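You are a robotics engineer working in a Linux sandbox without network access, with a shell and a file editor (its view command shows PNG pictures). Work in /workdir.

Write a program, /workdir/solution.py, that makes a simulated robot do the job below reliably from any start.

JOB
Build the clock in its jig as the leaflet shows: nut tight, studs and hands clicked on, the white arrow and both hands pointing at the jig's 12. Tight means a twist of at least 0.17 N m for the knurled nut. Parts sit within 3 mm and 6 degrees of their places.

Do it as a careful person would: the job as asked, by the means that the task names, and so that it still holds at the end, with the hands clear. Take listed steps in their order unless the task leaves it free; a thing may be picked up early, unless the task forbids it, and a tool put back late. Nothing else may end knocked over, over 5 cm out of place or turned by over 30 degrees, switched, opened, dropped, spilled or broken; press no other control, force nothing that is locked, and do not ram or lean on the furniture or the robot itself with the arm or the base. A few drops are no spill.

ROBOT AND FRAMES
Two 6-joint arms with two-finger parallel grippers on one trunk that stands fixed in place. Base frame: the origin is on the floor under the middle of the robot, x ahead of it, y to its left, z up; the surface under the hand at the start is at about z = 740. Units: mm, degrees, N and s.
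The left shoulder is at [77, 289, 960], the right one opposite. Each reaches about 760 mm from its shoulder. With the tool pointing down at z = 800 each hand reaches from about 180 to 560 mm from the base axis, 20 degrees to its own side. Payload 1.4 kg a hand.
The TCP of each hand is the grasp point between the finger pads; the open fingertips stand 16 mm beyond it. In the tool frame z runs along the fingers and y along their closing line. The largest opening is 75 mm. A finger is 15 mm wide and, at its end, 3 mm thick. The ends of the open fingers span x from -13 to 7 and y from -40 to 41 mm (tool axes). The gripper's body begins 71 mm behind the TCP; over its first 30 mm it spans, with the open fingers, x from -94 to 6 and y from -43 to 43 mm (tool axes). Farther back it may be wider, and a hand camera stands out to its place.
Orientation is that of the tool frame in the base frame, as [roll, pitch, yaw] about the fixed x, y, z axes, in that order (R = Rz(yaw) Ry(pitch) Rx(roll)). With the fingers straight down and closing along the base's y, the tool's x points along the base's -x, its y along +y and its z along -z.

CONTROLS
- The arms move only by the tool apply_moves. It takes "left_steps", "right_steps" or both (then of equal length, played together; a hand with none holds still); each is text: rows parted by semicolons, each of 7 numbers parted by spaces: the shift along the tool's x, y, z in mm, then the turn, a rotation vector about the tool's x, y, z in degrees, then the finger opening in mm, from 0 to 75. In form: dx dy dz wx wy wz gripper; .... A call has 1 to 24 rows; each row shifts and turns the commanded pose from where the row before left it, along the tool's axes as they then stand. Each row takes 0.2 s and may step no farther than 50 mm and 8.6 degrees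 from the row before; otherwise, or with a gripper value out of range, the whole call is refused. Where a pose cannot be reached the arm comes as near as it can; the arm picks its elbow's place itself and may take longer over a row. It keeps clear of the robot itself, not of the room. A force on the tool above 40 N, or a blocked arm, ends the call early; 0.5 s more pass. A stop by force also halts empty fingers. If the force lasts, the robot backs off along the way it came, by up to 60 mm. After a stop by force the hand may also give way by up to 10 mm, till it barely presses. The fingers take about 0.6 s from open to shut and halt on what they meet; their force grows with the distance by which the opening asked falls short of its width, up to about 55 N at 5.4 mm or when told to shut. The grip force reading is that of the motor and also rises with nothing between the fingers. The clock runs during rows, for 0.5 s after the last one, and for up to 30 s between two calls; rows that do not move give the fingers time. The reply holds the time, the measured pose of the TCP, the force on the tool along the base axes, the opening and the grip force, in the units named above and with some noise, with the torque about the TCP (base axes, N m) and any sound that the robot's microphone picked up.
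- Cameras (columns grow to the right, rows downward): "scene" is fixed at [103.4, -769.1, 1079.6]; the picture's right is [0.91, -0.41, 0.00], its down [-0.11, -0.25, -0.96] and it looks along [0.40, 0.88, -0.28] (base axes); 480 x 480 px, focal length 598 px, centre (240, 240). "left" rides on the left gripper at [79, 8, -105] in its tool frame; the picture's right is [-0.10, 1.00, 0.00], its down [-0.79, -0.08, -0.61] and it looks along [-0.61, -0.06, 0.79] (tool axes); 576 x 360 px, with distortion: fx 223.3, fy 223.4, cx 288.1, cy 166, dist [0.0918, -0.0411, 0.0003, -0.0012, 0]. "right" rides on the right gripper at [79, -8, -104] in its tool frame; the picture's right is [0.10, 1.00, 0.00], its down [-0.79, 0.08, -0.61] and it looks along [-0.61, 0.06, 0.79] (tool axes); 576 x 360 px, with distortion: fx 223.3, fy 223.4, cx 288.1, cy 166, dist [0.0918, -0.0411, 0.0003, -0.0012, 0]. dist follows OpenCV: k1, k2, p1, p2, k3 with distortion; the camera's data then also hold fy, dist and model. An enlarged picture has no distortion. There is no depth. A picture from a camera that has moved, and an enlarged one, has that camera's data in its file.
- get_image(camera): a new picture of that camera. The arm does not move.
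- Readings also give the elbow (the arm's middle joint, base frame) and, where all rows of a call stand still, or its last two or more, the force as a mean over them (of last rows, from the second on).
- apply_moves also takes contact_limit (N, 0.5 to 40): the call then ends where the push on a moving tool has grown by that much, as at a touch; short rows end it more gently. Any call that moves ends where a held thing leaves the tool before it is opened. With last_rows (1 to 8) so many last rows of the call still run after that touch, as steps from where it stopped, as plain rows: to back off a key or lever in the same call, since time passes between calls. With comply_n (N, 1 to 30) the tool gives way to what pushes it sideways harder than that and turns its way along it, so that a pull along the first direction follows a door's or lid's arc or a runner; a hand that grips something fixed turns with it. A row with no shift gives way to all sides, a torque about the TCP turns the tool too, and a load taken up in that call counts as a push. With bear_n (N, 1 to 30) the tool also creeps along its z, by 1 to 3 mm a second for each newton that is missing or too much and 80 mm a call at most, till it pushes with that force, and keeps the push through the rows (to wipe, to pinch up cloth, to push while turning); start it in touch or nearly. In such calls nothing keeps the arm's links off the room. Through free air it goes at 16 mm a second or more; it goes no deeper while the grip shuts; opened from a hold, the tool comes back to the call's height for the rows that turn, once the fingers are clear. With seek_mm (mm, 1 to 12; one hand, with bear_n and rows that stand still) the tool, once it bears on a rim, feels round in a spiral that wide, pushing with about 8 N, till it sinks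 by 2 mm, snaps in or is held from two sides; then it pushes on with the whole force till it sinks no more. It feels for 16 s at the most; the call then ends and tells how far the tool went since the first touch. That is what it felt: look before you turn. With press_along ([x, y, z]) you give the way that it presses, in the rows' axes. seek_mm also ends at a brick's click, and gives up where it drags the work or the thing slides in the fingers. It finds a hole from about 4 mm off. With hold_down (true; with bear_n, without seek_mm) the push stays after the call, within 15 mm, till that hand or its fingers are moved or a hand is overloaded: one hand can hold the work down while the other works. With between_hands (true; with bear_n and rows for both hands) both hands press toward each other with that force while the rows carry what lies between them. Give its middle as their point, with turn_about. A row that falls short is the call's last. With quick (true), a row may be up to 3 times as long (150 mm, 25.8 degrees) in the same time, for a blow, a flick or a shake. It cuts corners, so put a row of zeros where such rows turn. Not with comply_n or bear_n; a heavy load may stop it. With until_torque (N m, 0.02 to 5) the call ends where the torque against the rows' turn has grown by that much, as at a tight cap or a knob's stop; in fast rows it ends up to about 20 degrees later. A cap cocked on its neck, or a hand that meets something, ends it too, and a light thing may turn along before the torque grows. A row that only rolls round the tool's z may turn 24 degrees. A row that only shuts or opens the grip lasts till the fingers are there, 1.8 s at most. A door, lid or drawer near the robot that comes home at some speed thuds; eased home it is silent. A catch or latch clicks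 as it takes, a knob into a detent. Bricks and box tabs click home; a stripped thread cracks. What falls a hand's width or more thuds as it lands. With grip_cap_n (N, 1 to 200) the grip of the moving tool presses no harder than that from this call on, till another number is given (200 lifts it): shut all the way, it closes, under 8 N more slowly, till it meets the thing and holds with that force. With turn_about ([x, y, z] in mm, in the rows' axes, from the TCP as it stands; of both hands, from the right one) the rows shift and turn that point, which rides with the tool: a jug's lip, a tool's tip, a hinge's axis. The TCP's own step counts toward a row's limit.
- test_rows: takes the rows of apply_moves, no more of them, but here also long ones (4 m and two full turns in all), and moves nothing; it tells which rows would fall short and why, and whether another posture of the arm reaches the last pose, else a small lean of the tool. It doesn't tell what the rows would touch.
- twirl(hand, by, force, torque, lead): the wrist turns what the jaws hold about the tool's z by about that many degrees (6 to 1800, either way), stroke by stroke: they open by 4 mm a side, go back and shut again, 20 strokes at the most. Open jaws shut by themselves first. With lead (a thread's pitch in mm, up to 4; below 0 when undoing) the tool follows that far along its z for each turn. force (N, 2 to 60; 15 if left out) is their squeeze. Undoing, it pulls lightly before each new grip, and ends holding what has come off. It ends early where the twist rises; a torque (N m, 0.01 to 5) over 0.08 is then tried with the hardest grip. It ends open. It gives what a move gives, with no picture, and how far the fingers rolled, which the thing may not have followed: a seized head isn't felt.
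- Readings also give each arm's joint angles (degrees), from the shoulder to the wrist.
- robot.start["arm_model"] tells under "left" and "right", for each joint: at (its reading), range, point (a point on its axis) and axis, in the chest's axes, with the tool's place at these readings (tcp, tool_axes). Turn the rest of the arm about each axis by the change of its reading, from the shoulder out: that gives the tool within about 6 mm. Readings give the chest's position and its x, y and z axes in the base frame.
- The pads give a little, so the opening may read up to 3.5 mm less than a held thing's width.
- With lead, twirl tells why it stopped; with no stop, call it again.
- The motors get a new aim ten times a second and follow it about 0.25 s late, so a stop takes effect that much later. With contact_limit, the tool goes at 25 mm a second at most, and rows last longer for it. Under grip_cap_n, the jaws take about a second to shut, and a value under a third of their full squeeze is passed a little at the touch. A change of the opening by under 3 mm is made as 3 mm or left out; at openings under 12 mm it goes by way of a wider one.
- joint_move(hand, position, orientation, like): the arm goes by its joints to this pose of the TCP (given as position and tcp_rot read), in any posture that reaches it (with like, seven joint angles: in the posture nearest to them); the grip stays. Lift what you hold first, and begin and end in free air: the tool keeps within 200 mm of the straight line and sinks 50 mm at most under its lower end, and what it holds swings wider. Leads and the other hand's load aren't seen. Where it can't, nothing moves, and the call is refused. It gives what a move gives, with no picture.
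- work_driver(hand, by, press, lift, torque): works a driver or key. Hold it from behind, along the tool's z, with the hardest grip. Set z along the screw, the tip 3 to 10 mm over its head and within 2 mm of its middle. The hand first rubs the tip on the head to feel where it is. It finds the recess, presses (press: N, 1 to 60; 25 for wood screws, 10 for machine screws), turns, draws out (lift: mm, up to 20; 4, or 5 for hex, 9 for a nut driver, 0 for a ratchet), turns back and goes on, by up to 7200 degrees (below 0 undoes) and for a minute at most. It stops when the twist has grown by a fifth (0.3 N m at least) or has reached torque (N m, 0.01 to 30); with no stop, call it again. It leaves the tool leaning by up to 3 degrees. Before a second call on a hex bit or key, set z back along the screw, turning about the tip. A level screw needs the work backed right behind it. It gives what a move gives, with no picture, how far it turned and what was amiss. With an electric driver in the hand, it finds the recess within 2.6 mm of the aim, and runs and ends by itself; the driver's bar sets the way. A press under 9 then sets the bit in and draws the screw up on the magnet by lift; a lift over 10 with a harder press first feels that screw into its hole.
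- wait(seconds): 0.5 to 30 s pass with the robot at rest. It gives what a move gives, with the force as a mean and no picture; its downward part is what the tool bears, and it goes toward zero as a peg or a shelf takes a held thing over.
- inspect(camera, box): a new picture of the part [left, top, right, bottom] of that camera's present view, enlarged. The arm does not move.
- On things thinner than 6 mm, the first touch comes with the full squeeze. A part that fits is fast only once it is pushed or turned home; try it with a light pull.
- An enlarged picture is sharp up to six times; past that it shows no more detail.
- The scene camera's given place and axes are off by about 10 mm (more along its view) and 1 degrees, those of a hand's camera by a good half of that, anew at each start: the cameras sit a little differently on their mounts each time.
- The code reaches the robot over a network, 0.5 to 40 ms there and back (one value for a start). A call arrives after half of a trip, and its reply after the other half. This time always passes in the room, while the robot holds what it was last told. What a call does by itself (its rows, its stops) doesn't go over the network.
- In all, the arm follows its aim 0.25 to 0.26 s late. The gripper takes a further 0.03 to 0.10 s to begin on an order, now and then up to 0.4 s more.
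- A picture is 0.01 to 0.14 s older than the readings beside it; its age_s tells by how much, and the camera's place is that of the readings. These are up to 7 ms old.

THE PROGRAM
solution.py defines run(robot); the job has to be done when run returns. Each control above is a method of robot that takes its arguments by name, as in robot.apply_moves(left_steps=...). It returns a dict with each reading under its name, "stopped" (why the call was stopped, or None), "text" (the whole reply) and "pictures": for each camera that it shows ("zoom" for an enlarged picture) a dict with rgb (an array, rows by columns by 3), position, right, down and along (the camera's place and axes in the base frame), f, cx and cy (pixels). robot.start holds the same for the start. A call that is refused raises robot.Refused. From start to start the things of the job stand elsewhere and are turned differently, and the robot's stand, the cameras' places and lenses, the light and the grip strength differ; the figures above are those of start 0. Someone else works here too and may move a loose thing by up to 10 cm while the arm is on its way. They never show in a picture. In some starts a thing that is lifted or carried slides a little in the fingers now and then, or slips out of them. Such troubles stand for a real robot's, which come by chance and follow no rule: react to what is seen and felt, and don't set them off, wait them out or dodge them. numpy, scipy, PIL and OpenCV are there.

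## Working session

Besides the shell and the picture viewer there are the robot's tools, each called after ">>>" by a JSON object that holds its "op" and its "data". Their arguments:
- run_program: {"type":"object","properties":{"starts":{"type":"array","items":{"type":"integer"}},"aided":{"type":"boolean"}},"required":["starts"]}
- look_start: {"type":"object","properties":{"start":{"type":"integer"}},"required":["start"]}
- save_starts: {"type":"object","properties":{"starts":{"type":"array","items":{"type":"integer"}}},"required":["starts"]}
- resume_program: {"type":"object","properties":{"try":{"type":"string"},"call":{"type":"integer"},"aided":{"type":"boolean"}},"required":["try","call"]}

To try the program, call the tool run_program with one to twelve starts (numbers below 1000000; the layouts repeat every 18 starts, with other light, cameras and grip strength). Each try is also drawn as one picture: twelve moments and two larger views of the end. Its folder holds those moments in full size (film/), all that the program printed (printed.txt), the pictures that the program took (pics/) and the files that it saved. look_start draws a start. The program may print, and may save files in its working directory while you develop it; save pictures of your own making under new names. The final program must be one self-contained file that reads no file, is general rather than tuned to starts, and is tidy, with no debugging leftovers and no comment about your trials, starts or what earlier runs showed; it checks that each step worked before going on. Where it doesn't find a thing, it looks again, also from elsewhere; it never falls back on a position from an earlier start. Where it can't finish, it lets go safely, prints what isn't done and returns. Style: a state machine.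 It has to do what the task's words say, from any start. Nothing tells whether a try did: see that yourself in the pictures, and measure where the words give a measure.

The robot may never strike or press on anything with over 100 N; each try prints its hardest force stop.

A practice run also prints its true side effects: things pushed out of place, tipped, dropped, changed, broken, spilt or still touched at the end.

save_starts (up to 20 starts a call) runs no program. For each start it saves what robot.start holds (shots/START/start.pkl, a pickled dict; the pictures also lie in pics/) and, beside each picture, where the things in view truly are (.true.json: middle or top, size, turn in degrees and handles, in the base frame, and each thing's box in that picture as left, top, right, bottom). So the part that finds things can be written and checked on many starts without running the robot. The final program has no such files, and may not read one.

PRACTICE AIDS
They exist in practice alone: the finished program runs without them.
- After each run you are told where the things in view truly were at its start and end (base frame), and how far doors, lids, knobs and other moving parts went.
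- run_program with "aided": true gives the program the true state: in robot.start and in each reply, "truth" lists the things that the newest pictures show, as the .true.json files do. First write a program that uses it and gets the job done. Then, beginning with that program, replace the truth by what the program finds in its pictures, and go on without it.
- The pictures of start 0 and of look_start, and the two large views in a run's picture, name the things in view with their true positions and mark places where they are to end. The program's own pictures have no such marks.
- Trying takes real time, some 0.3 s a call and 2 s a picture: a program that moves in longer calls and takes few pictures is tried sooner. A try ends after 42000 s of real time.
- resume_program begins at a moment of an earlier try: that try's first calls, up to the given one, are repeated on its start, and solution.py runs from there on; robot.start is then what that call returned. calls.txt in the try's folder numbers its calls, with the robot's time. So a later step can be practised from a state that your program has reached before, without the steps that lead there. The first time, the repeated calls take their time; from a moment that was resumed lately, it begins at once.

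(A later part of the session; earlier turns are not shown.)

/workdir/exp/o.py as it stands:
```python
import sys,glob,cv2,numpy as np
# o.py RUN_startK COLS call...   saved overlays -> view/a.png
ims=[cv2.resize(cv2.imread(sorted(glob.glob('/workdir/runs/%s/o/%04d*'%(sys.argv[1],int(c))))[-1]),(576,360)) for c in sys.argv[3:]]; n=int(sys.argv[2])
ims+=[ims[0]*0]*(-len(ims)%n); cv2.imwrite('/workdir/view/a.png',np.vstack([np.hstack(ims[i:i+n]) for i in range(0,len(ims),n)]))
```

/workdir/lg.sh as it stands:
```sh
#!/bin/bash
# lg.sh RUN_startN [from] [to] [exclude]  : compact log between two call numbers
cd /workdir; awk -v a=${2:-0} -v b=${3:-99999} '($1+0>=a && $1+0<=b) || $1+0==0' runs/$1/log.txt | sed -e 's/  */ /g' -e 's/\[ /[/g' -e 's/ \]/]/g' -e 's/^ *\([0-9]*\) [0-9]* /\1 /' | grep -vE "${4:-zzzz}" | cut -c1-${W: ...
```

```bash
cd /workdir && W=190 ./lg.sh 085_start137 735 900
```

```text
0 == checkpoint STATE SURVEY real 0 cpu 1
735 == checkpoint install quarter stud real 1596 cpu 100
735 plan quarter stud [184.6 -249.4 745.] y2 l0 r@[185. -249. 745.] h-28 t-20 > r@[314. 146. 788.] h161 t-20 face
740 recognise quarter stud True 0.79/0.73/1.00 [185.9 -249.9 745.1] y1 l0.0
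740 plan quarter stud [185.9 -249.9 745.1] y1 l0 r@[186. -250. 745.] h-29 t-20 > r@[314. 146. 788.] h161 t-20 face
740 LEG quarter stud l0 r@[186. -250. 745.] h-29 t-20 > r@[314. 146. 788.] h161 t-20 face
741 opening 30 r [216.1 -202.9 868.3] F [0.04 -0.18 -0.1] gap 30.4
744 reach r [-1.1 -0. -0.2] F [-1.2 0.3 0.] gap 30.4
745 see look QUARTER_STUD 0.83/0.35 [185.6 -248.3 745.1] yaw 1.0 lean 0.0
751 reach r [-1.2 2.4 2.8] F [1. -0.5 7.6] gap 30.4
752 see look QUARTER_STUD 0.00/0.00 [185.6 -248.3 745.1] yaw 1.0 lean 0.0
753 opening 0 r [188.8 -249.3 765.4] F [0.87 0.3 3.68] gap 14.7
754 opening 0 r [188.7 -249.2 765.3] F [1.25 -0.62 4.16] gap 14.0
759 reach r [-1.4 -1.8 -2.1] F [-0.5 -0.5 -0.2] gap 14.0
760 see look QUARTER_STUD 0.55/0.63 [318.2 142.6 800.9] yaw -169.1 lean 2.1
760 held vs plan [5.3 0. 3.5] [-0.2 2.2 -0.1]
761 see refit ? 0.91/0.39 [400. 147.2 784.7] yaw 1.0 lean 0.3
763 reach r [-0.3 -0.1 0.1] F [-0.4 1.1 -0.3] gap 14.0
764 LOWER 4.6 r [-0.1 -0.6 3.] F [-0.5 -0.2 3.] gap 14.0
765 see look QUARTER_STUD 0.62/0.61 [316.2 145. 794.2] yaw -169.2 lean 1.8
765 held vs plan [5.6 -0.1 3.2] [-0.3 3.9 -0.2]
766 see refit ? 0.91/0.38 [400.6 146. 784.] yaw 0.8 lean 0.2
766 SEEN [0.3 -0.2 4.] 
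767 stir r [-0.3 -0.8 -0.4] F [-0.3 0.3 1.6] gap 14.0
768 see look QUARTER_STUD 0.63/0.61 [315.8 144.8 794.7] yaw -168.8 lean 2.8
768 held vs plan [5.8 -0.1 2.4] [-0.3 5. -0.2]
769 see refit ? 0.91/0.38 [400.4 145.9 783.8] yaw 1.0 lean 0.3
769 SEEN [0.4 -0.4 4.7] 
769 FELT quarter stud False
771 reach r [0. -1.6 -1.5] F [-0.7 -0.6 0.4] gap 14.0
772 see look QUARTER_STUD 0.55/0.61 [315.9 144.2 806.4] yaw -169.1 lean 0.1
772 held vs plan [5.4 -0.1 2.8] [-0.1 2.2 -0.]
773 see refit ? 0.90/0.39 [400.2 146.6 784.8] yaw 1.1 lean 0.3
774 reach r [-0.6 -0.3 0.4] F [0.7 0.9 0.] gap 14.0
775 LOWER 5.3 r [-1. -0.7 3.7] F [-0.2 0.9 3.] gap 14.0
776 see look QUARTER_STUD 0.60/0.60 [315.5 144.2 795.2] yaw -169.1 lean 1.7
776 held vs plan [5.6 0. 2.5] [-0.1 3.9 -0.1]
777 see refit ? 0.92/0.38 [400.6 146.3 784.4] yaw 1.1 lean 0.3
777 SEEN [0.9 0.5 4.7] 
778 stir r [0. -1. -0.6] F [-0.1 0.2 2.] gap 14.0
779 see look QUARTER_STUD 0.59/0.59 [316.3 143.7 795.] yaw -169.0 lean 3.3
779 held vs plan [5.8 0.1 2.] [-0.2 5.5 -0.1]
780 see refit ? 0.92/0.38 [400.3 145.8 783.6] yaw 1.3 lean 0.4
780 SEEN [-0.2 0.3 5.1] 
780 FELT quarter stud False
782 reach r [0.4 1.2 2.5] F [0.5 2.3 -0.9] gap 14.0
783 see look QUARTER_STUD 0.49/0.61 [316. 146.3 810.2] yaw -169.2 lean 1.3
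784 see look QUARTER_STUD 0.80/0.63 [312.2 147.6 809.8] yaw -156.2 lean 51.3
784 held vs plan [1.2 0.1 1.6] [-0.2 -49.1 -0.]
785 see refit ? 0.91/0.39 [400.8 145.6 784.8] yaw 1.3 lean 0.3
785 PRINT Trying again: the quarter stud has turned too far between the fingers.
790 see look QUARTER_STUD 0.58/0.61 [215.7 -268.3 780.7] yaw 1.7 lean 0.8
790 held vs plan [5.2 -0.1 2.4] [-0.1 1.3 -0.]
791 reach r [-0.7 -0.9 1.] F [0. 0.1 1.1] gap 14.0
792 LOWER 9.6 r [9.2 1.4 7.6] F [5.6 -3.4 19.4] gap 14.3
794 opening 30 r [203.5 -252.8 773.7] F [0.82 -0.62 0.48] gap 30.4
795 plan quarter stud [197.4 -248.1 754.1] y0 l0 r@[197. -248. 754.] h-29 t-5 > r@[317. 144. 788.] h-49 t-5 face
798 recognise quarter stud False 0.29/0.11/1.00 [209.3 -238.6 756.9] y-178 l90.0
801 recognise quarter stud False 0.28/0.15/1.00 [195.9 -230.3 757.] y-178 l90.0
804 see refit TRAY 0.84/0.74 [264.3 -149.9 739.9] yaw 1.7 lean 0.1
847 plan quarter stud [187.4 -52.8 745.1] y-49 l15 r@[187. -53. 745.] h-49 t-25 > r@[317. 144. 788.] h-49 t-10 face
850 recognise quarter stud True 0.72/0.59/0.83 [192.7 -56.9 754.1] y-1 l0.0
850 plan quarter stud [192.7 -56.9 754.1] y-1 l0 l@[193. -57. 754.] h-21 t-5 > l@[317. 144. 788.] h-39 t-5 face
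850 LEG quarter stud l0 l@[193. -57. 754.] h-21 t-5 > l@[317. 144. 788.] h-39 t-5 face
851 opening 30 l [230.5 470.5 985.1] F [0. 0.23 0.11] gap 30.4
858 reach l [-0.8 0.1 -1.5] F [-1.5 0. -0.5] gap 30.4
859 see look QUARTER_STUD 0.00/0.00 [192.7 -56.9 754.1] yaw -0.7 lean 0.0
860 reach l [0.3 1.2 -0.9] F [-1. 1.7 0.2] gap 30.4
861 see look QUARTER_STUD 0.00/0.00 [192.7 -56.9 754.1] yaw -0.7 lean 0.0
862 opening 0 l [194.5 -56. 772.9] F [0.03 -0.19 -0.04] gap 15.4
863 opening 0 l [194.4 -56.1 772.9] F [0.18 -0.37 0.2] gap 14.3
867 reach l [-1.2 0.3 -1.] F [-0.7 0.5 0.4] gap 14.3
868 see look QUARTER_STUD 0.80/0.46 [316. 143.7 803.9] yaw -18.8 lean 0.6
868 held vs plan [-0.5 0. -0.5] [0.1 -0.9 0.1]
869 see refit ? 0.84/0.56 [398. 146.6 783.9] yaw 1.2 lean 0.2
871 reach l [-0.5 1.3 -0.1] F [-0.2 0. 0.2] gap 14.3
872 LOWER 4.1 l [-0.9 1.7 2.6] F [-0.6 0.8 4.6] gap 14.3
873 see look QUARTER_STUD 0.81/0.47 [313.1 146.7 792.3] yaw -18.6 lean 3.6
873 held vs plan [-0.4 -0.1 -0.4] [0.2 2. 0.2]
874 see refit ? 0.82/0.54 [398.5 147.1 782.7] yaw 1.4 lean 0.2
874 SEEN [1.6 -1.8 3.7] 
875 stir l [1.9 -0.2 -3.7] F [3. -2.3 1.4] gap 14.3
876 see look QUARTER_STUD 0.80/0.47 [315.9 144.4 789.3] yaw -18.9 lean 1.9
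876 held vs plan [-0.6 -0.1 -0.6] [0.2 1. 0.2]
877 see refit ? 0.82/0.54 [398.9 146.7 784.2] yaw 1.3 lean 0.3
877 SEEN [-0.7 0.4 -0.4] 
877 FELT quarter stud True
878 settle press [0 0 -7] l [1.2 0. -2.] F [-0.6 0.3 5.5] gap 14.3
879 settle press [0 0 -11] l [1.4 0.2 -2.5] F [-1.3 0.5 8.] gap 14.3
880 settle press [0 0 -15] l [0.8 -0.8 -4.] F [0.5 -1. 11.2] gap 14.3
881 >> apply_moves heard: snap
881 settle press [0 0 -19] l [1.4 -0.7 -4.4] F [0.4 -1.7 14.3] gap 14.3
884 opening 30 l [315.8 144. 807.1] F [-1.11 0.62 -0.13] gap 29.4
885 == checkpoint install quarter stud real 1869 cpu 115
```

```bash
cd /workdir && cat src/parts.py src/arm.py
```

```text
# ---------------------------------------------------------------- loose parts

@dataclasses.dataclass(eq=False)
class Kind:
    name: str
    shape: Shape
    colour: tuple           # in Lab
    width: float            # between the fingers
    low: float              # height of the fingertips above its underside
    squeeze: float
    entry: float            # how far above its seat it first meets the hole or the shaft
    home: float             # how far above its seat it is surely in
    proud: float            # how far above its seat it may be left
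    count: int = 1
    leans: tuple = (0,)     # the ways in which it can lie
    pointed: bool = False   # it has a 12 of its own
    snaps: bool = False
    plain: float = 1.0      # how well its outline shows on the dark movement

    @property
    def body(self):
        return self.shape.solids[0].corners

    @property
    def middle(self):
        return (self.body.min(axis=0) + self.body.max(axis=0)) / 2

    @property
    def foot(self):
        return self.shape.corners[:, 2].min() * UP

    @property
    def slides(self):
        """Whether it slides down the shaft by itself."""
        return not (self.snaps or self.pointed)

    @property
    def opening(self):
        return self.width + 14

    def stances(self):
        """Its poses on a flat top, with the middle of its body over the origin."""
        poses = [rz(yaw) @ ry(lean) @ shift(*-self.middle) for lean in self.leans
                 for yaw in range(0, 360, 8 if self.pointed else 20 if lean % 180 else 360)]
        return [raised(pose, -lowest(pose, self.shape.corners)) for pose in poses]

    def stance(self, pose):
        """The yaw and the lean of a part, taken as one of its ways of lying if that is near."""
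        lean = min(self.leans, key=lambda lean: abs(lean - lean_of(pose)))
        if abs(lean - lean_of(pose)) > 12 and not self.pointed:
            lean = 5 * round(lean_of(pose) / 5)
        return bearing(pose[:, 2]) if lean % 180 else bearing(pose[:, 1]) - 90, lean

    def lying(self, pose, yaw, lean):
        """The pose with this yaw and lean that keeps the middle of the body where it is."""
        return shift(*apply(pose, self.middle)) @ rz(yaw) @ ry(lean) @ shift(*-self.middle)

    def merit(self, match):
        return match.evidence * match.score * (0.75 if self.stance(match.pose)[1] % 90 else 1)

    def is_home(self, step):
        return step is not None and step[2] < self.proud and np.hypot(*step[3:5]) < 3.5

    def has_colour(self, tint, lit, leeway=1.0):
        chroma, wanted = np.hypot(*tint[1:]), np.hypot(*self.colour[1:])
        if wanted < 20:
            neutral = chroma < 17 * leeway or (chroma < 30 and np.hypot(*lit[1:]) < 13)
            return neutral and abs(tint[0] - self.colour[0]) < 50 * leeway
        return chroma > 0.45 * wanted / leeway and abs(bearing(tint[1:]) - bearing(self.colour[1:])) < 22 * leeway


WHITE, BRASS = (90, 0, 2), (80, 0, 54)
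MOVEMENTS = Kind('movement', MOVEMENT, (15, 0, -2), 8, 23, 50, NEST_TOP - PLATE_TOP, 4.5, 3, pointed=True)
GASKETS = Kind('gasket', GASKET, (50, 0, -8), 26.5, -3, 18, 40, 16, 3, plain=0.75)
WASHERS = Kind('washer', WASHER, BRASS, 24, -3.5, 20, 30, 8, 3)
NUTS = Kind('nut', NUT, WHITE, 21.5, 2.5, 40, 22, 3, 6.5, leans=(0, 90))
QUARTER_STUDS = Kind('quarter stud', QUARTER_STUD, BRASS, 16, 3, 40, PEG, 3.5, 0.7, 4, (0, 40, 90, 180), snaps=True)
HOUR_STUDS = Kind('hour stud', HOUR_STUD, WHITE, 12, 3, 40, PEG, 3.5, 0.7, 8, (0, 50, 90, 180), snaps=True)
HOUR_HANDS = Kind('hour hand', HOUR_HAND, (68, 30, 46), 15, 3, 40, 16, 5, 0.7, pointed=True, snaps=True)
MINUTE_HANDS = Kind('minute hand', MINUTE_HAND, (92, -22, 68), 15, 3, 40, 7, 4.5, 0.7, pointed=True, snaps=True)
STUDS, HANDS = (QUARTER_STUDS, HOUR_STUDS), (HOUR_HANDS, MINUTE_HANDS)
KINDS = (MOVEMENTS, *HANDS, GASKETS, WASHERS, NUTS, *STUDS)


class Part(Thing):
    def __init__(self, kind, match):
        super().__init__(kind.name, kind.shape, match.pose)
        self.kind, self.score = kind, match.score
        self.seated = self.balked = False

    def middle(self):
        return apply(self.pose, self.kind.middle)


class Finder:
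    """Finds the loose parts, and tells how each one lies."""

    def __init__(self, cell):
        self.cell = cell
        self.sides = collections.deque([(0, -10), (50, 5), (-50, 5)])

    def parts(self, kind):
        return [thing for thing in self.cell.things if thing.shape is kind.shape]

    def missing(self):
        return [kind for kind in KINDS if len(self.parts(kind)) < kind.count]

    def holes(self, kind, spot):
        """The holes in which a part of this kind that is seen at the spot may stand."""
        cell = self.cell
        holes = [cell.tray.pose @ hole for hole in RACK_HOLES] + [cell.face.pose @ hole for hole in FACE_HOLES]
        return [hole for hole in holes if kind in STUDS and apart(at(hole), spot) < 9]

    def guesses(self, kind, spot):
        poses = [shift(*spot[:2], self.cell.support([spot])[0]) @ stance for stance in kind.stances()]
        for hole in self.holes(kind, spot):
            poses[0] = shift(*spot[:2], hole[2, 3])
        return poses

    def grounded(self, view, kind, pose):
        """The pose moved along the line of sight onto the top on which the part best has room to lie."""
        middle, floor = apply(pose, kind.middle), lowest(pose, kind.shape.corners)
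        ray = (middle - at(view.eye)) / (middle - at(view.eye))[2]
        under = np.vstack([middle + share * (apply(pose, kind.body) - middle) for share in (0, 0.5, 1)])
        tries = [(slack + 3 * (abs(top - floor) > 3), slack, top) for slack in range(0, 7, 2)
                 for top in set(self.cell.support(middle + circle(12, 0))) if abs(top - floor) < 20]
        for _, slack, top in sorted(tries):
            for aside in circle(slack, 0, corners=8):
                heights = self.cell.support(under + (top - floor) * ray + aside)
                if heights[0] == heights.max() == top:
                    return shift(*(top - floor) * ray) @ pose if abs(top - floor) > 3 else pose
        return pose

    def recognise(self, arm, kind, spot, radius, part=None):
        """The best fit of a part of this kind near the spot, if it is good enough."""
        guesses = ([part.pose] if part else []) + self.guesses(kind, spot)
        view = self.cell.look(arm, kind.shape, guesses[0], radius + 8 + 30 * kind.pointed, part)
        spread = [4, 4, 5, 8, 8, 6] if kind is MOVEMENTS else [4, 4, 1, 0.3, 0.3, 6]
        step = max(1.1, radius / 13)
        starts = scan(view, kind.shape, guesses, radius, step, 5, SAME)
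        for guess in (*guesses[:2], guesses[-1]):
            starts += scan(view, kind.shape, [guess], radius, step, 1, SAME)
        match = max((fit(view, kind.shape, start, spread) for start in starts + guesses[:1]), key=kind.merit)
        if kind is not MOVEMENTS and 0.3 < match.score < 0.75:
            match = max(match, *self.slanted(view, kind, match.pose), key=kind.merit)
        if kind is MOVEMENTS:
            pose = fit(view, kind.shape, match.pose, spread, (20, 15, 10, 7, 5, 3)).pose
            match = fit(view, kind.shape, view.facing(pose, LETTERING, 90, 0.25, SPINDLE)[0], spread)
        elif kind.stance(match.pose)[1] in kind.leans and not self.holes(kind, at(match.pose)):
            match = match._replace(pose=self.grounded(view, kind, match.pose))
        return match if self.credible(view, kind, match, 0.4 if part else 0.7) else None

    @staticmethod
    def slanted(view, kind, pose):
        """Fits near this pose at any slant, as the part may be propped up on something."""
        if kind.pointed:
            guesses = [pose @ rz(yaw) @ ry(pitch) @ rx(roll)
                       for yaw in (-6, 0, 6) for pitch in (-10, 0, 10) for roll in range(-45, 46, 15)]
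        else:
            guesses = [pose] + [kind.lying(pose, yaw, lean)
                                for lean in range(20, min(max(kind.leans) + 50, 180), 20) for yaw in range(0, 360, 20)]
        for start in [pose] + scan(view, kind.shape, guesses, 4, 0.8, 4, SAME):
            free = fit(view, kind.shape, start, [4, 4, 2, 25, 25, 10], (10, 10, 7, 7, 5, 3)).pose
            if not kind.pointed or lean_of(free) < 8:
                free = kind.lying(free, *kind.stance(free))
            yield fit(view, kind.shape, free, [4, 4, 1, 0.3, 0.3, 6])

    @staticmethod
    def credible(view, kind, match, seen):
        odd = 0.12 * (kind.stance(match.pose)[1] % 90 > 0)
        return (match.score > (0.57 if kind.pointed else 0.47) + odd and match.weakest > 0.28 + odd and match.seen > seen
                and kind.has_colour(*view.tints(apply(match.pose, kind.body))))

    def rivals(self, point, margin):
        """The things that are thought to take up this point."""
        return [thing for thing in self.cell.things
                if thing.distance([point])[0] < (margin if isinstance(thing, Part) else -1)]

    def add(self, arm, kind, spot):
        """Notes a part that is made out near the spot, in place of what was made out there less well."""
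        cell = self.cell
        match = self.recognise(arm, kind, spot, 4 + 0.7 * kind.shape.radius)
        if match and np.ptp(cell.support([spot, Part(kind, match).middle()])) > 2:
            match = max(match, self.recognise(arm, kind, Part(kind, match).middle(), 10) or match, key=kind.merit)
        if match:
            rivals = self.rivals(Part(kind, match).middle(), 3)
            if all(rival.score < match.score for rival in rivals):
                cell.things = [thing for thing in cell.things if thing not in rivals] + [Part(kind, match)]

    def examine(self, arm, part):
        """Looks closely where the part was last seen, steeply if it lay on its side; forgets it if it is gone."""
        for turn, tilt in ((0, -10 if part.kind.stance(part.pose)[1] % 180 else 10), (50 * arm.outward, 15)):
            self.cell.face_toward(arm, part.middle(), 210, turn + self.sides[0][0] / 2, tilt)
            if match := self.recognise(arm, part.kind, part.middle(), 18, part):
                part.pose = match.pose
                break
        if not match or sum(apart(other.middle(), part.middle()) < 8 for other in self.parts(part.kind)) > 1:
            self.cell.things.remove(part)
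        return part in self.cell.things

    def comb(self, arm, point, kinds):
        """Takes a closer look at each spot round the point that has the size and colour of a missing part."""
        view = arm.look(point, 250)
        view.cover(LEAFLET, self.cell.leaflet.pose, 8)
        for kind in kinds:
            size, height = np.ptp(kind.body[:, 0]) / 2, kind.middle[2] + 3
            rounds = view.rounds((size + 1) * view.scale(point))[:20 if kind in STUDS else 3]
            for pixel in (*rounds, *view.blobs(kind.colour, (size + 2) * view.scale(point))[:12]):
                ray = np.array([view.ground(pixel, TABLE + height + rise) for rise in range(50, -1, -1)])
                spot = ray[np.argmax(self.cell.support(ray) > ray[:, 2] - height - 0.5)]
                if (len(self.parts(kind)) < kind.count + 2 * (kind in STUDS) and spot[0] > 130
                        and all(rival.score < 0.6 and rival.shape is not kind.shape for rival in self.rivals(spot, 4))
                        and kind.has_colour(*view.tints(spot + circle(0.7 * size, 0)), 1.15)):
                    self.add(arm, kind, spot)

    def search(self, kinds, near, enough, most=30):
        """Combs the table patch by patch, outward from the given point, till there are enough parts."""
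        cell, (turn, tilt) = self.cell, self.sides[0]
        self.sides.rotate()
        patches = [apply(cell.tray.pose, [x, y, 0]) for x in (-45, 160) for y in range(-180, 800, 200)]
        patches += [apply(cell.tray.pose, [310, y, 0]) for y in (-180, 20)]
        patches = [[*near[:2], TABLE]] + [patch for patch in patches if apart(patch, near) > 50]
        for point in np.array(sorted(patches, key=lambda patch: apart(patch, near))[:most]):
            if not enough():
                arm = cell.nearer(point)
                cell.face_toward(arm, point, 330, turn - bearing(point - at(arm.foot)) / 2, tilt)
                self.comb(arm, point, kinds)

    def search_missing(self, near, most):
        self.search(self.missing(), near, lambda: not self.missing(), most)


# ---------------------------------------------------------------- arms

JOINT_RANGE = np.array([[-140, -80, 30, -86, -86, -116], [140, 112, 170, 86, 86, 116]], float)
SPARE = np.array([1.5, 1.5, 6, 1.5, 1.5, 1.5])               # beyond that range, for corrections
STIFFNESS = np.radians([80, 80, 80, 15, 10, 10])            # N m for each degree off the aim
FRICTION = np.array([0.3, 1.1, 0.8, 0.75, 0.5, 0.5])        # degrees by which a joint trails its aim
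DITHER = np.array([0.9, 2.4, 2.2, 2.6, 2.0, 1.8])           # a swing that frees each joint
FLEX = np.array([0, 0.04, 0.08, 0.3, 0.6, 0])               # degrees of sag for each N m
PLAY = np.array([0, 0, 0, 0.12, 0.07, 0])
STRIDE = np.array([6, 6, 6, 6, 6, 7.5])                     # degrees in a row, on the way
TUCKED = np.array([12, 92, 70, 0])                          # the middle joints of an arm that is drawn in
SHOULDER = np.eye(6)[1]
TOOL = shift(44, 0, 166.3)
# How far a reading may be off: joint offsets, the camera's mount, the shift and lean of the foot.
ERROR_SPREAD = np.array([1, 1, 1, 3, 3, 3, 5, 5, 5, 0.6, 0.6, 0.6, 8, 8, 8, 0.6, 1])


def links(joints):
    """The frames of the six joints and of the tool, from the arm's foot."""
    a, b, c, d, e, f = joints
    steps = [rz(a), shift(20) @ ry(b), shift(z=264) @ ry(c), shift(-60, 0, 245) @ ry(d),
             shift(z=74) @ rx(e), rz(f), TOOL]
    return np.array(list(itertools.accumulate(steps, np.matmul)))


def joint_axes(frames):
    return frames[range(6), :3, [2, 1, 1, 1, 0, 2]]


def joints_for(tools, least_elbow=15):
    """The joints that bring the tool to each of these poses, or as near as the stretched arm gets."""
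    x, y, z = np.moveaxis(tools[..., :3, 3] - tools[..., :3, :3] @ at(TOOL), -1, 0)
    swing = np.arctan2(y, x)
    first, second, third = np.moveaxis(tools[..., :3, :3], (-2, -1), (0, 1))
    out, across = np.cos(swing) * first + np.sin(swing) * second, np.cos(swing) * second - np.sin(swing) * first
    pitch = np.arctan2(out[2], third[2]) % (2 * np.pi)
    flange = np.cos(pitch) * out - np.sin(pitch) * third
    ahead, above = np.hypot(x, y) - 20 - 74 * np.sin(pitch), z - 74 * np.cos(pitch)
    upper, fore, crook = 264, np.hypot(60, 245), np.arctan2(60, 245)
    bend = np.arccos(np.clip((ahead ** 2 + above ** 2 - upper ** 2 - fore ** 2) / (2 * upper * fore), -1, 1))
    bend = np.maximum(bend, np.radians(least_elbow) - crook)
    shoulder = np.arctan2(ahead, above) - np.arctan2(fore * np.sin(bend), upper + fore * np.cos(bend))
    return np.degrees(np.stack([swing, shoulder, bend + crook, pitch - shoulder - bend - crook,
                                -np.arcsin(np.clip(across[2], -1, 1)), np.arctan2(-flange[1], flange[0])], axis=-1))


def sag(joints):
    """How far the arm's own weight bends each joint beyond its motor."""
    frames = links(joints)
    places = frames[:, :3, 3]
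    masses = np.array([0, 1.4, 1.0, 0.45, 1.1, 0])[:, None]
    middles = (places[:-1] + places[1:]) / 2
    middles[3:5] = places[3:5] + [[50], [70]] * frames[3:5, :3, 2]
    beyond = np.cumsum(np.c_[masses * middles, masses][::-1], axis=0)[::-1]
    levers, axes = beyond[:, :3] - beyond[:, 3:] * places[:6], joint_axes(frames)
    torques = 9.81e-3 * (levers[:, 0] * axes[:, 1] - levers[:, 1] * axes[:, 0])
    return FLEX * torques + PLAY * np.tanh(torques / 0.05)


def room(joints):
    """Degrees left to the nearest end of a joint."""
    return np.minimum(joints - JOINT_RANGE[0], JOINT_RANGE[1] - joints).min(axis=-1)


class Arm:
    """One arm: its readings, the aim of its motors, and the errors found in its readings."""

    def __init__(self, robot, side):
        self.robot, self.side = robot, side
        self.outward = 1 if side == 'left' else -1
        self.foot = shift(60, 300 * self.outward, 960)
        self.errors, self.load, self.snaps = np.zeros(len(ERROR_SPREAD)), None, 0
        self.take(robot.start)
        self.aim, self.opening, self.bias, self.gain = self.joints, OPEN, np.zeros(6), 0.7
        self.lens = robot.start['pictures'][side]
        self.mount = inverse(self.as_read(self.joints)) @ camera_pose(self.lens)
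        self.offsets = 0.01 * np.eye(6, 7)

    def take(self, reply):
        pose = shift(*reply[self.side + '_position'])
        pose[:3, :3] = Rotation.from_euler('xyz', reply[self.side + '_tcp_rot'], degrees=True).as_matrix()
        self.joints = joints_for(inverse(self.foot) @ pose)
        self.gap = reply[self.side + '_finger_gap']
        self.force = np.array(reply.get(self.side + '_mean force', reply[self.side + '_wrist_force']))
        self.torque = np.array(reply[self.side + '_wrist_torque'])
        self.listen(reply)

    def heed(self, picture):
        """Takes the pose from a picture, less its steady offset against the readings (by least squares)."""
        tool = camera_pose(picture) @ inverse(self.mount)
        terms = np.c_[tool[:3, :3], np.eye(3)]
        self.offsets += terms.T @ np.c_[terms, at(self.as_read(self.joints)) - at(tool)]
        offset = terms @ np.linalg.solve(self.offsets[:, :6], self.offsets[:, 6])
        self.joints = joints_for(inverse(self.foot) @ shift(*offset) @ tool)

    def listen(self, reply):
        """Counts the parts that are heard to snap in, less those that pop out again."""
        self.snaps += reply.get('text', '').count('snap') - reply.get('text', '').count('pop')
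        return reply

    def as_read(self, joints):
        return self.foot @ links(joints)[-1]

    def true_foot(self):
        return self.foot @ from_step([*self.errors[12:], 0])

    def true_mount(self):
        return self.mount @ from_step(self.errors[6:12])

    def pose(self, joints=None):
        """Where the tool truly is at these readings."""
        joints = self.joints if joints is None else joints
        return self.true_foot() @ links(joints + self.errors[:6] + sag(joints))[-1]

    def camera(self, joints=None):
        return self.pose(joints) @ self.true_mount()

    def solve_roughly(self, poses):
        elbow = JOINT_RANGE[0, 2] - SPARE[2] + self.errors[2]
        return joints_for(inverse(self.true_foot()) @ poses, elbow) - self.errors[:6]

    def solve(self, pose):
        """The readings at which the tool truly has this pose."""
        joints = self.solve_roughly(pose)
        return joints - sag(joints)

    def look(self, point=None, width=None, masked=True):
        """A picture of about that many mm round the point; without a point, the whole view."""
        size = np.array(self.lens['rgb'].shape[1::-1], float)
        middle = half = size / 2
        if point is not None:
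            local = apply(inverse(self.camera()), point)
            flat = local[:2] / max(local[2], 10)
            square = min(flat @ flat, 1.5)
            flat *= 1 + self.lens['dist'][0] * square + self.lens['dist'][1] * square ** 2
            half = size / 2 * np.clip(self.lens['f'] * width / max(local[2], 10) / size[1], 1 / 6, 1)
            middle = np.clip(self.lens['f'] * flat + [self.lens['cx'], self.lens['cy']], half, size - half)
        box = [round(float(edge)) for edge in (*(middle - half), *(middle + half))]
        picture = self.listen(self.robot.inspect(camera=self.side, box=box))['pictures']['zoom']
        self.heed(picture)
        view = View(self, picture)
        if masked:
            view.cover(gripper(round(self.gap)), view.tool, 2 + view.focal / 300)
        return view

    def rows(self, path):
        """The rows that take the aim through these joints."""
        rows, start = [], self.aim
        for end in path:
            for count in itertools.count(1 + int(np.abs(end - start).max() / 8)):
                poses = [self.as_read(joints) for joints in np.linspace(start, end, count + 1)]
                steps = np.array([to_step(inverse(a) @ b) for a, b in zip(poses, poses[1:])])
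                if (np.linalg.norm(steps.reshape(-1, 2, 3), axis=2) < [40, 8]).all():
                    break
            rows += [' '.join(f'{value:.4f}' for value in (*step, self.opening)) for step in steps]
            start = end
        return rows

    def trunk_room(self, joints, gap):
        own = [apply(self.as_read(joints), gripper(round(gap)).cloud), apply(self.foot @ links(joints)[3], WRIST.cloud)]
        return TRUNK.distance(np.vstack(own)).min()

    def off_trunk(self, joints):
        """These joints, or else near ones that the robot does not refuse for coming too close to its trunk."""
        room_at = functools.partial(self.trunk_room, gap=max(self.gap, self.opening))
        for _ in range(10):
            if room_at(joints) > 5.5:
                break
            tool = links(joints)[-1]
            joints = max(joints_for(shift(2) @ tool), joints_for(raised(tool, 2)), key=room_at)
        return joints

    def send(self, path, **options):
        path = np.clip([self.off_trunk(joints) for joints in path], JOINT_RANGE[0] - SPARE, JOINT_RANGE[1] + SPARE)
        rows = self.rows(path)
        for first in range(0, len(rows), 24):
            steps = {self.side + '_steps': '; '.join(rows[first:first + 24])}
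            reply = self.robot.apply_moves(**steps, **options)
            self.take(reply)
            if reply['stopped'] or 'out of reach' in reply['text']:
                self.anchor()
                raise Trouble(f"the {self.side} arm was stopped: {reply['stopped'] or 'out of reach'}")
        self.aim = np.array(path[-1])

    def anchor(self):
        """Sets the aim of the motors to where the arm is, so that it is known again."""
        self.aim = self.joints
        pose = self.as_read(self.aim)
        angles = Rotation.from_matrix(pose[:3, :3]).as_euler('xyz', degrees=True)
        try:
            self.take(self.robot.joint_move(hand=self.side, position=at(pose).tolist(), orientation=angles.tolist()))
        except self.robot.Refused:
            pass

    def jacobian(self, joints):
        """The shift of the fingertips for each degree of each joint."""
        frames = links(joints + self.errors[:6])
        return np.radians(np.cross(joint_axes(frames), apply(frames[-1], [0, 0, 16]) - frames[:6, :3, 3]))

    def lean(self, joints, force):
        """How far the aim must lie beyond the joints for the fingertips to push with this force."""
        return np.degrees(self.jacobian(joints)) @ force / 1000 / STIFFNESS

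    def swing(self, joints):
        """A swing of all joints beyond their friction that hardly moves the fingertips."""
        signs = np.array([(1, *rest) for rest in itertools.product(BOTH, repeat=5)])
        shifts = signs * (DITHER - FRICTION) @ self.jacobian(joints)
        return DITHER * signs[np.linalg.norm(shifts, axis=1).argmin()]

    def set_opening(self, opening, **options):
        self.opening = float(np.clip(opening, 0, OPEN))
        self.send([self.aim] * 3, **options)

    def shut(self, squeeze):
        """Closes the fingers slowly till they touch, and only then squeezes."""
        for force in (7, squeeze):
            self.set_opening(0, grip_cap_n=force)

    def relax(self):
        """Stops pushing."""
        self.send([self.joints + self.bias])

    def way(self, pose, floor, tuck):
        """A path to the pose that keeps the gripper above the floor and draws the arm in by a share."""
        goal = self.solve(pose)
        path = []
        for share in np.linspace(0, 1, 2 + int(np.abs((goal - self.aim) / STRIDE).max() + 6 * tuck)):
            joints = self.aim + share * (goal - self.aim)
            joints[1:5] += tuck * np.sin(np.pi * share) * (TUCKED - joints[1:5])
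            between = self.pose(joints)
            short = floor - lowest(between, gripper(OPEN).corners)
            path.append(self.solve(raised(between, short)) if short > 0 else joints)
        return path + [goal]

    def travel(self, path):
        self.send(path + path[-1:])
        self.anchor()
        self.bias, self.gain = np.zeros(6), 0.7

    def glide(self, pose, step=10):
        """Goes along a straight line, by that many mm a row."""
        start = self.pose(self.aim - self.bias)
        whole = to_step(inverse(start) @ pose)
        shares = np.linspace(0, 1, 2 + int(np.linalg.norm(whole) / step))[1:]
        self.send([self.solve(start @ from_step(share * whole)) + self.bias for share in shares])

    def learn(self, pose):
        """Takes a share of this miss into the bias; the share shrinks as the misses average out."""
        miss = self.solve(pose) - self.joints
        self.bias = self.bias + self.gain * miss / max(1, np.abs(miss).max() / 2.5)
        self.gain = max(0.3, self.gain / (1 + self.gain))

    def settle(self, pose, force=(0, 0, 0), swings=9):
        """Goes straight to a near pose in fading swings, which leave each joint amid its friction."""
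        start, goal = self.aim, self.solve(pose) + self.bias
        swing = self.swing(goal)
        goal = goal + self.lean(goal, force)
        lead = int(np.linalg.norm(to_step(inverse(self.as_read(start)) @ self.as_read(goal))) / 6)
        self.send([start + (goal - start) * min(1, (i + lead + 1) / (lead + 1))
                   + swing * (-1) ** i * min(1, 1 - i / swings) for i in range(-lead, swings + 1)])

    def miss(self, pose):
        return apply(self.pose(), TIP[0]) - apply(pose, TIP[0])

    def reach(self, pose, level=1.0, upright=1.5, tries=4):
        """Settles at the pose till the readings agree with it within these distances."""
        bias = self.bias
        for _ in range(tries):
            self.settle(pose)
            self.learn(pose)
            miss = self.miss(pose)
            if np.hypot(*miss[:2]) < level and abs(miss[2]) < upright:
                return
            if blocked := np.linalg.norm(self.force) > 9:
                break
        if blocked or (tries > 2 and np.linalg.norm(miss) > 4.5):   # not friction, but something in the way
            self.bias = bias
            self.settle(pose)
            if np.linalg.norm(self.miss(pose)) > 8:
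                raise Trouble(f'something is in the way of the {self.side} hand')

    def arc_over(self, pose, height):
        """The pose that high over this one from which the shoulder alone lowers the tool into it."""
        joints = self.solve(pose)
        return self.pose(joints + SHOULDER * height / self.jacobian(joints)[1, 2])

    def lower(self, height):
        """Sinks to that height, or onto what is in the way, while all joints but the shoulder stick."""
        turn = (height - self.pose()[2, 3]) / self.jacobian(self.joints)[1, 2]
        turn += (self.joints + self.bias + FRICTION - self.aim)[1]
        self.send([self.aim + SHOULDER * part for part in np.linspace(0, turn, 2 + int(abs(turn) / 0.5))[1:]])

    def stir(self, pose, down, side, turns=3):
        """Pushes down at the pose while a fading push goes round and round it."""
        goal = self.solve(pose) + self.bias
        swing, count = self.swing(goal), 7 * turns
        self.send([goal + self.lean(goal, apply(rz(360 / 7 * i), [side * (1 - (i / count) ** 2), 0, -down]))
                   + 0.6 * swing * (-1) ** i * (i < count) for i in range(count + 1)])
```

```bash
cd /workdir && python3 exp/o.py 085_start137 4 740 745 752 760 784 790 798 801 >/dev/null; W=190 ./lg.sh 085_start137 1020 1190 | head -70
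```

```text
0 == checkpoint STATE SURVEY real 0 cpu 1
1020 PRINT QUARTER_STUDS: no loose quarter stud is to be seen.
1022 opening 75 l [371.7 462.1 945.2] F [0.25 0.38 -0.02] gap 74.9
1027 opening 75 r [229.6 -468.3 989.9] F [0.14 -0.02 -0.08] gap 74.9
1031 see discover TRAY 0.86/0.89 [265.2 -150.5 739.8] yaw 1.8 lean 0.3
1032 see discover TRAY 0.81/0.87 [264.9 -150.4 739.7] yaw 1.8 lean 0.1
1037 see discover JIG 0.80/0.41 [399.9 146.5 737.4] yaw 0.5 lean 0.2
1038 see discover JIG 0.79/0.36 [399.3 146.3 737.8] yaw 0.4 lean 0.1
1041 see view_face ? 0.83/0.92 [398. 146.1 783.6] yaw 1.2 lean 0.2
1042 see view_face ? 0.84/0.59 [397.8 146. 783.7] yaw 1.2 lean 0.2
1042 == checkpoint STATE PARTS real 2044 cpu 141
1062 recognise minute hand True 0.86/0.84/1.00 [370.8 -274.8 756.8] y2 l0.0
1079 recognise hour hand True 0.85/0.72/0.81 [369.6 -223.2 756.9] y2 l0.0
1093 recognise hour stud True 0.71/0.59/1.00 [308.6 -169.6 757.1] y-0 l0.0
1094 recognise hour stud True 0.71/0.61/1.00 [310. -213.9 756.7] y123 l0.0
1110 recognise hour stud True 0.77/0.61/1.00 [267.1 -214.6 757.1] y-1 l0.0
1120 recognise quarter stud True 0.85/0.71/0.77 [163.9 -220. 745.4] y100 l40.0
1134 recognise hour stud True 0.77/0.61/1.00 [263.3 -128.1 757.] y0 l0.0
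1135 recognise hour stud True 0.69/0.60/1.00 [255.1 -23.1 746.] y143 l90.0
1136 recognise hour stud True 0.67/0.52/1.00 [279.9 -23. 745.7] y-123 l90.0
1137 recognise hour stud True 0.70/0.62/1.00 [265.9 26. 746.5] y39 l90.0
1180 recognise hour stud True 0.70/0.57/1.00 [185.7 50.3 746.8] y-12 l90.0
1183 == checkpoint STATE QUARTER_STUDS real 2159 cpu 173
1183 == checkpoint install quarter stud real 2159 cpu 173
1183 plan True quarter stud [163.9 -220. 745.4] y100 l40 
1183 plan quarter stud [163.9 -220. 745.4] y100 l40 
1189 recognise quarter stud False 0.82/0.64/0.84 [164.2 -219.5 745.4] y101 l40.0
```

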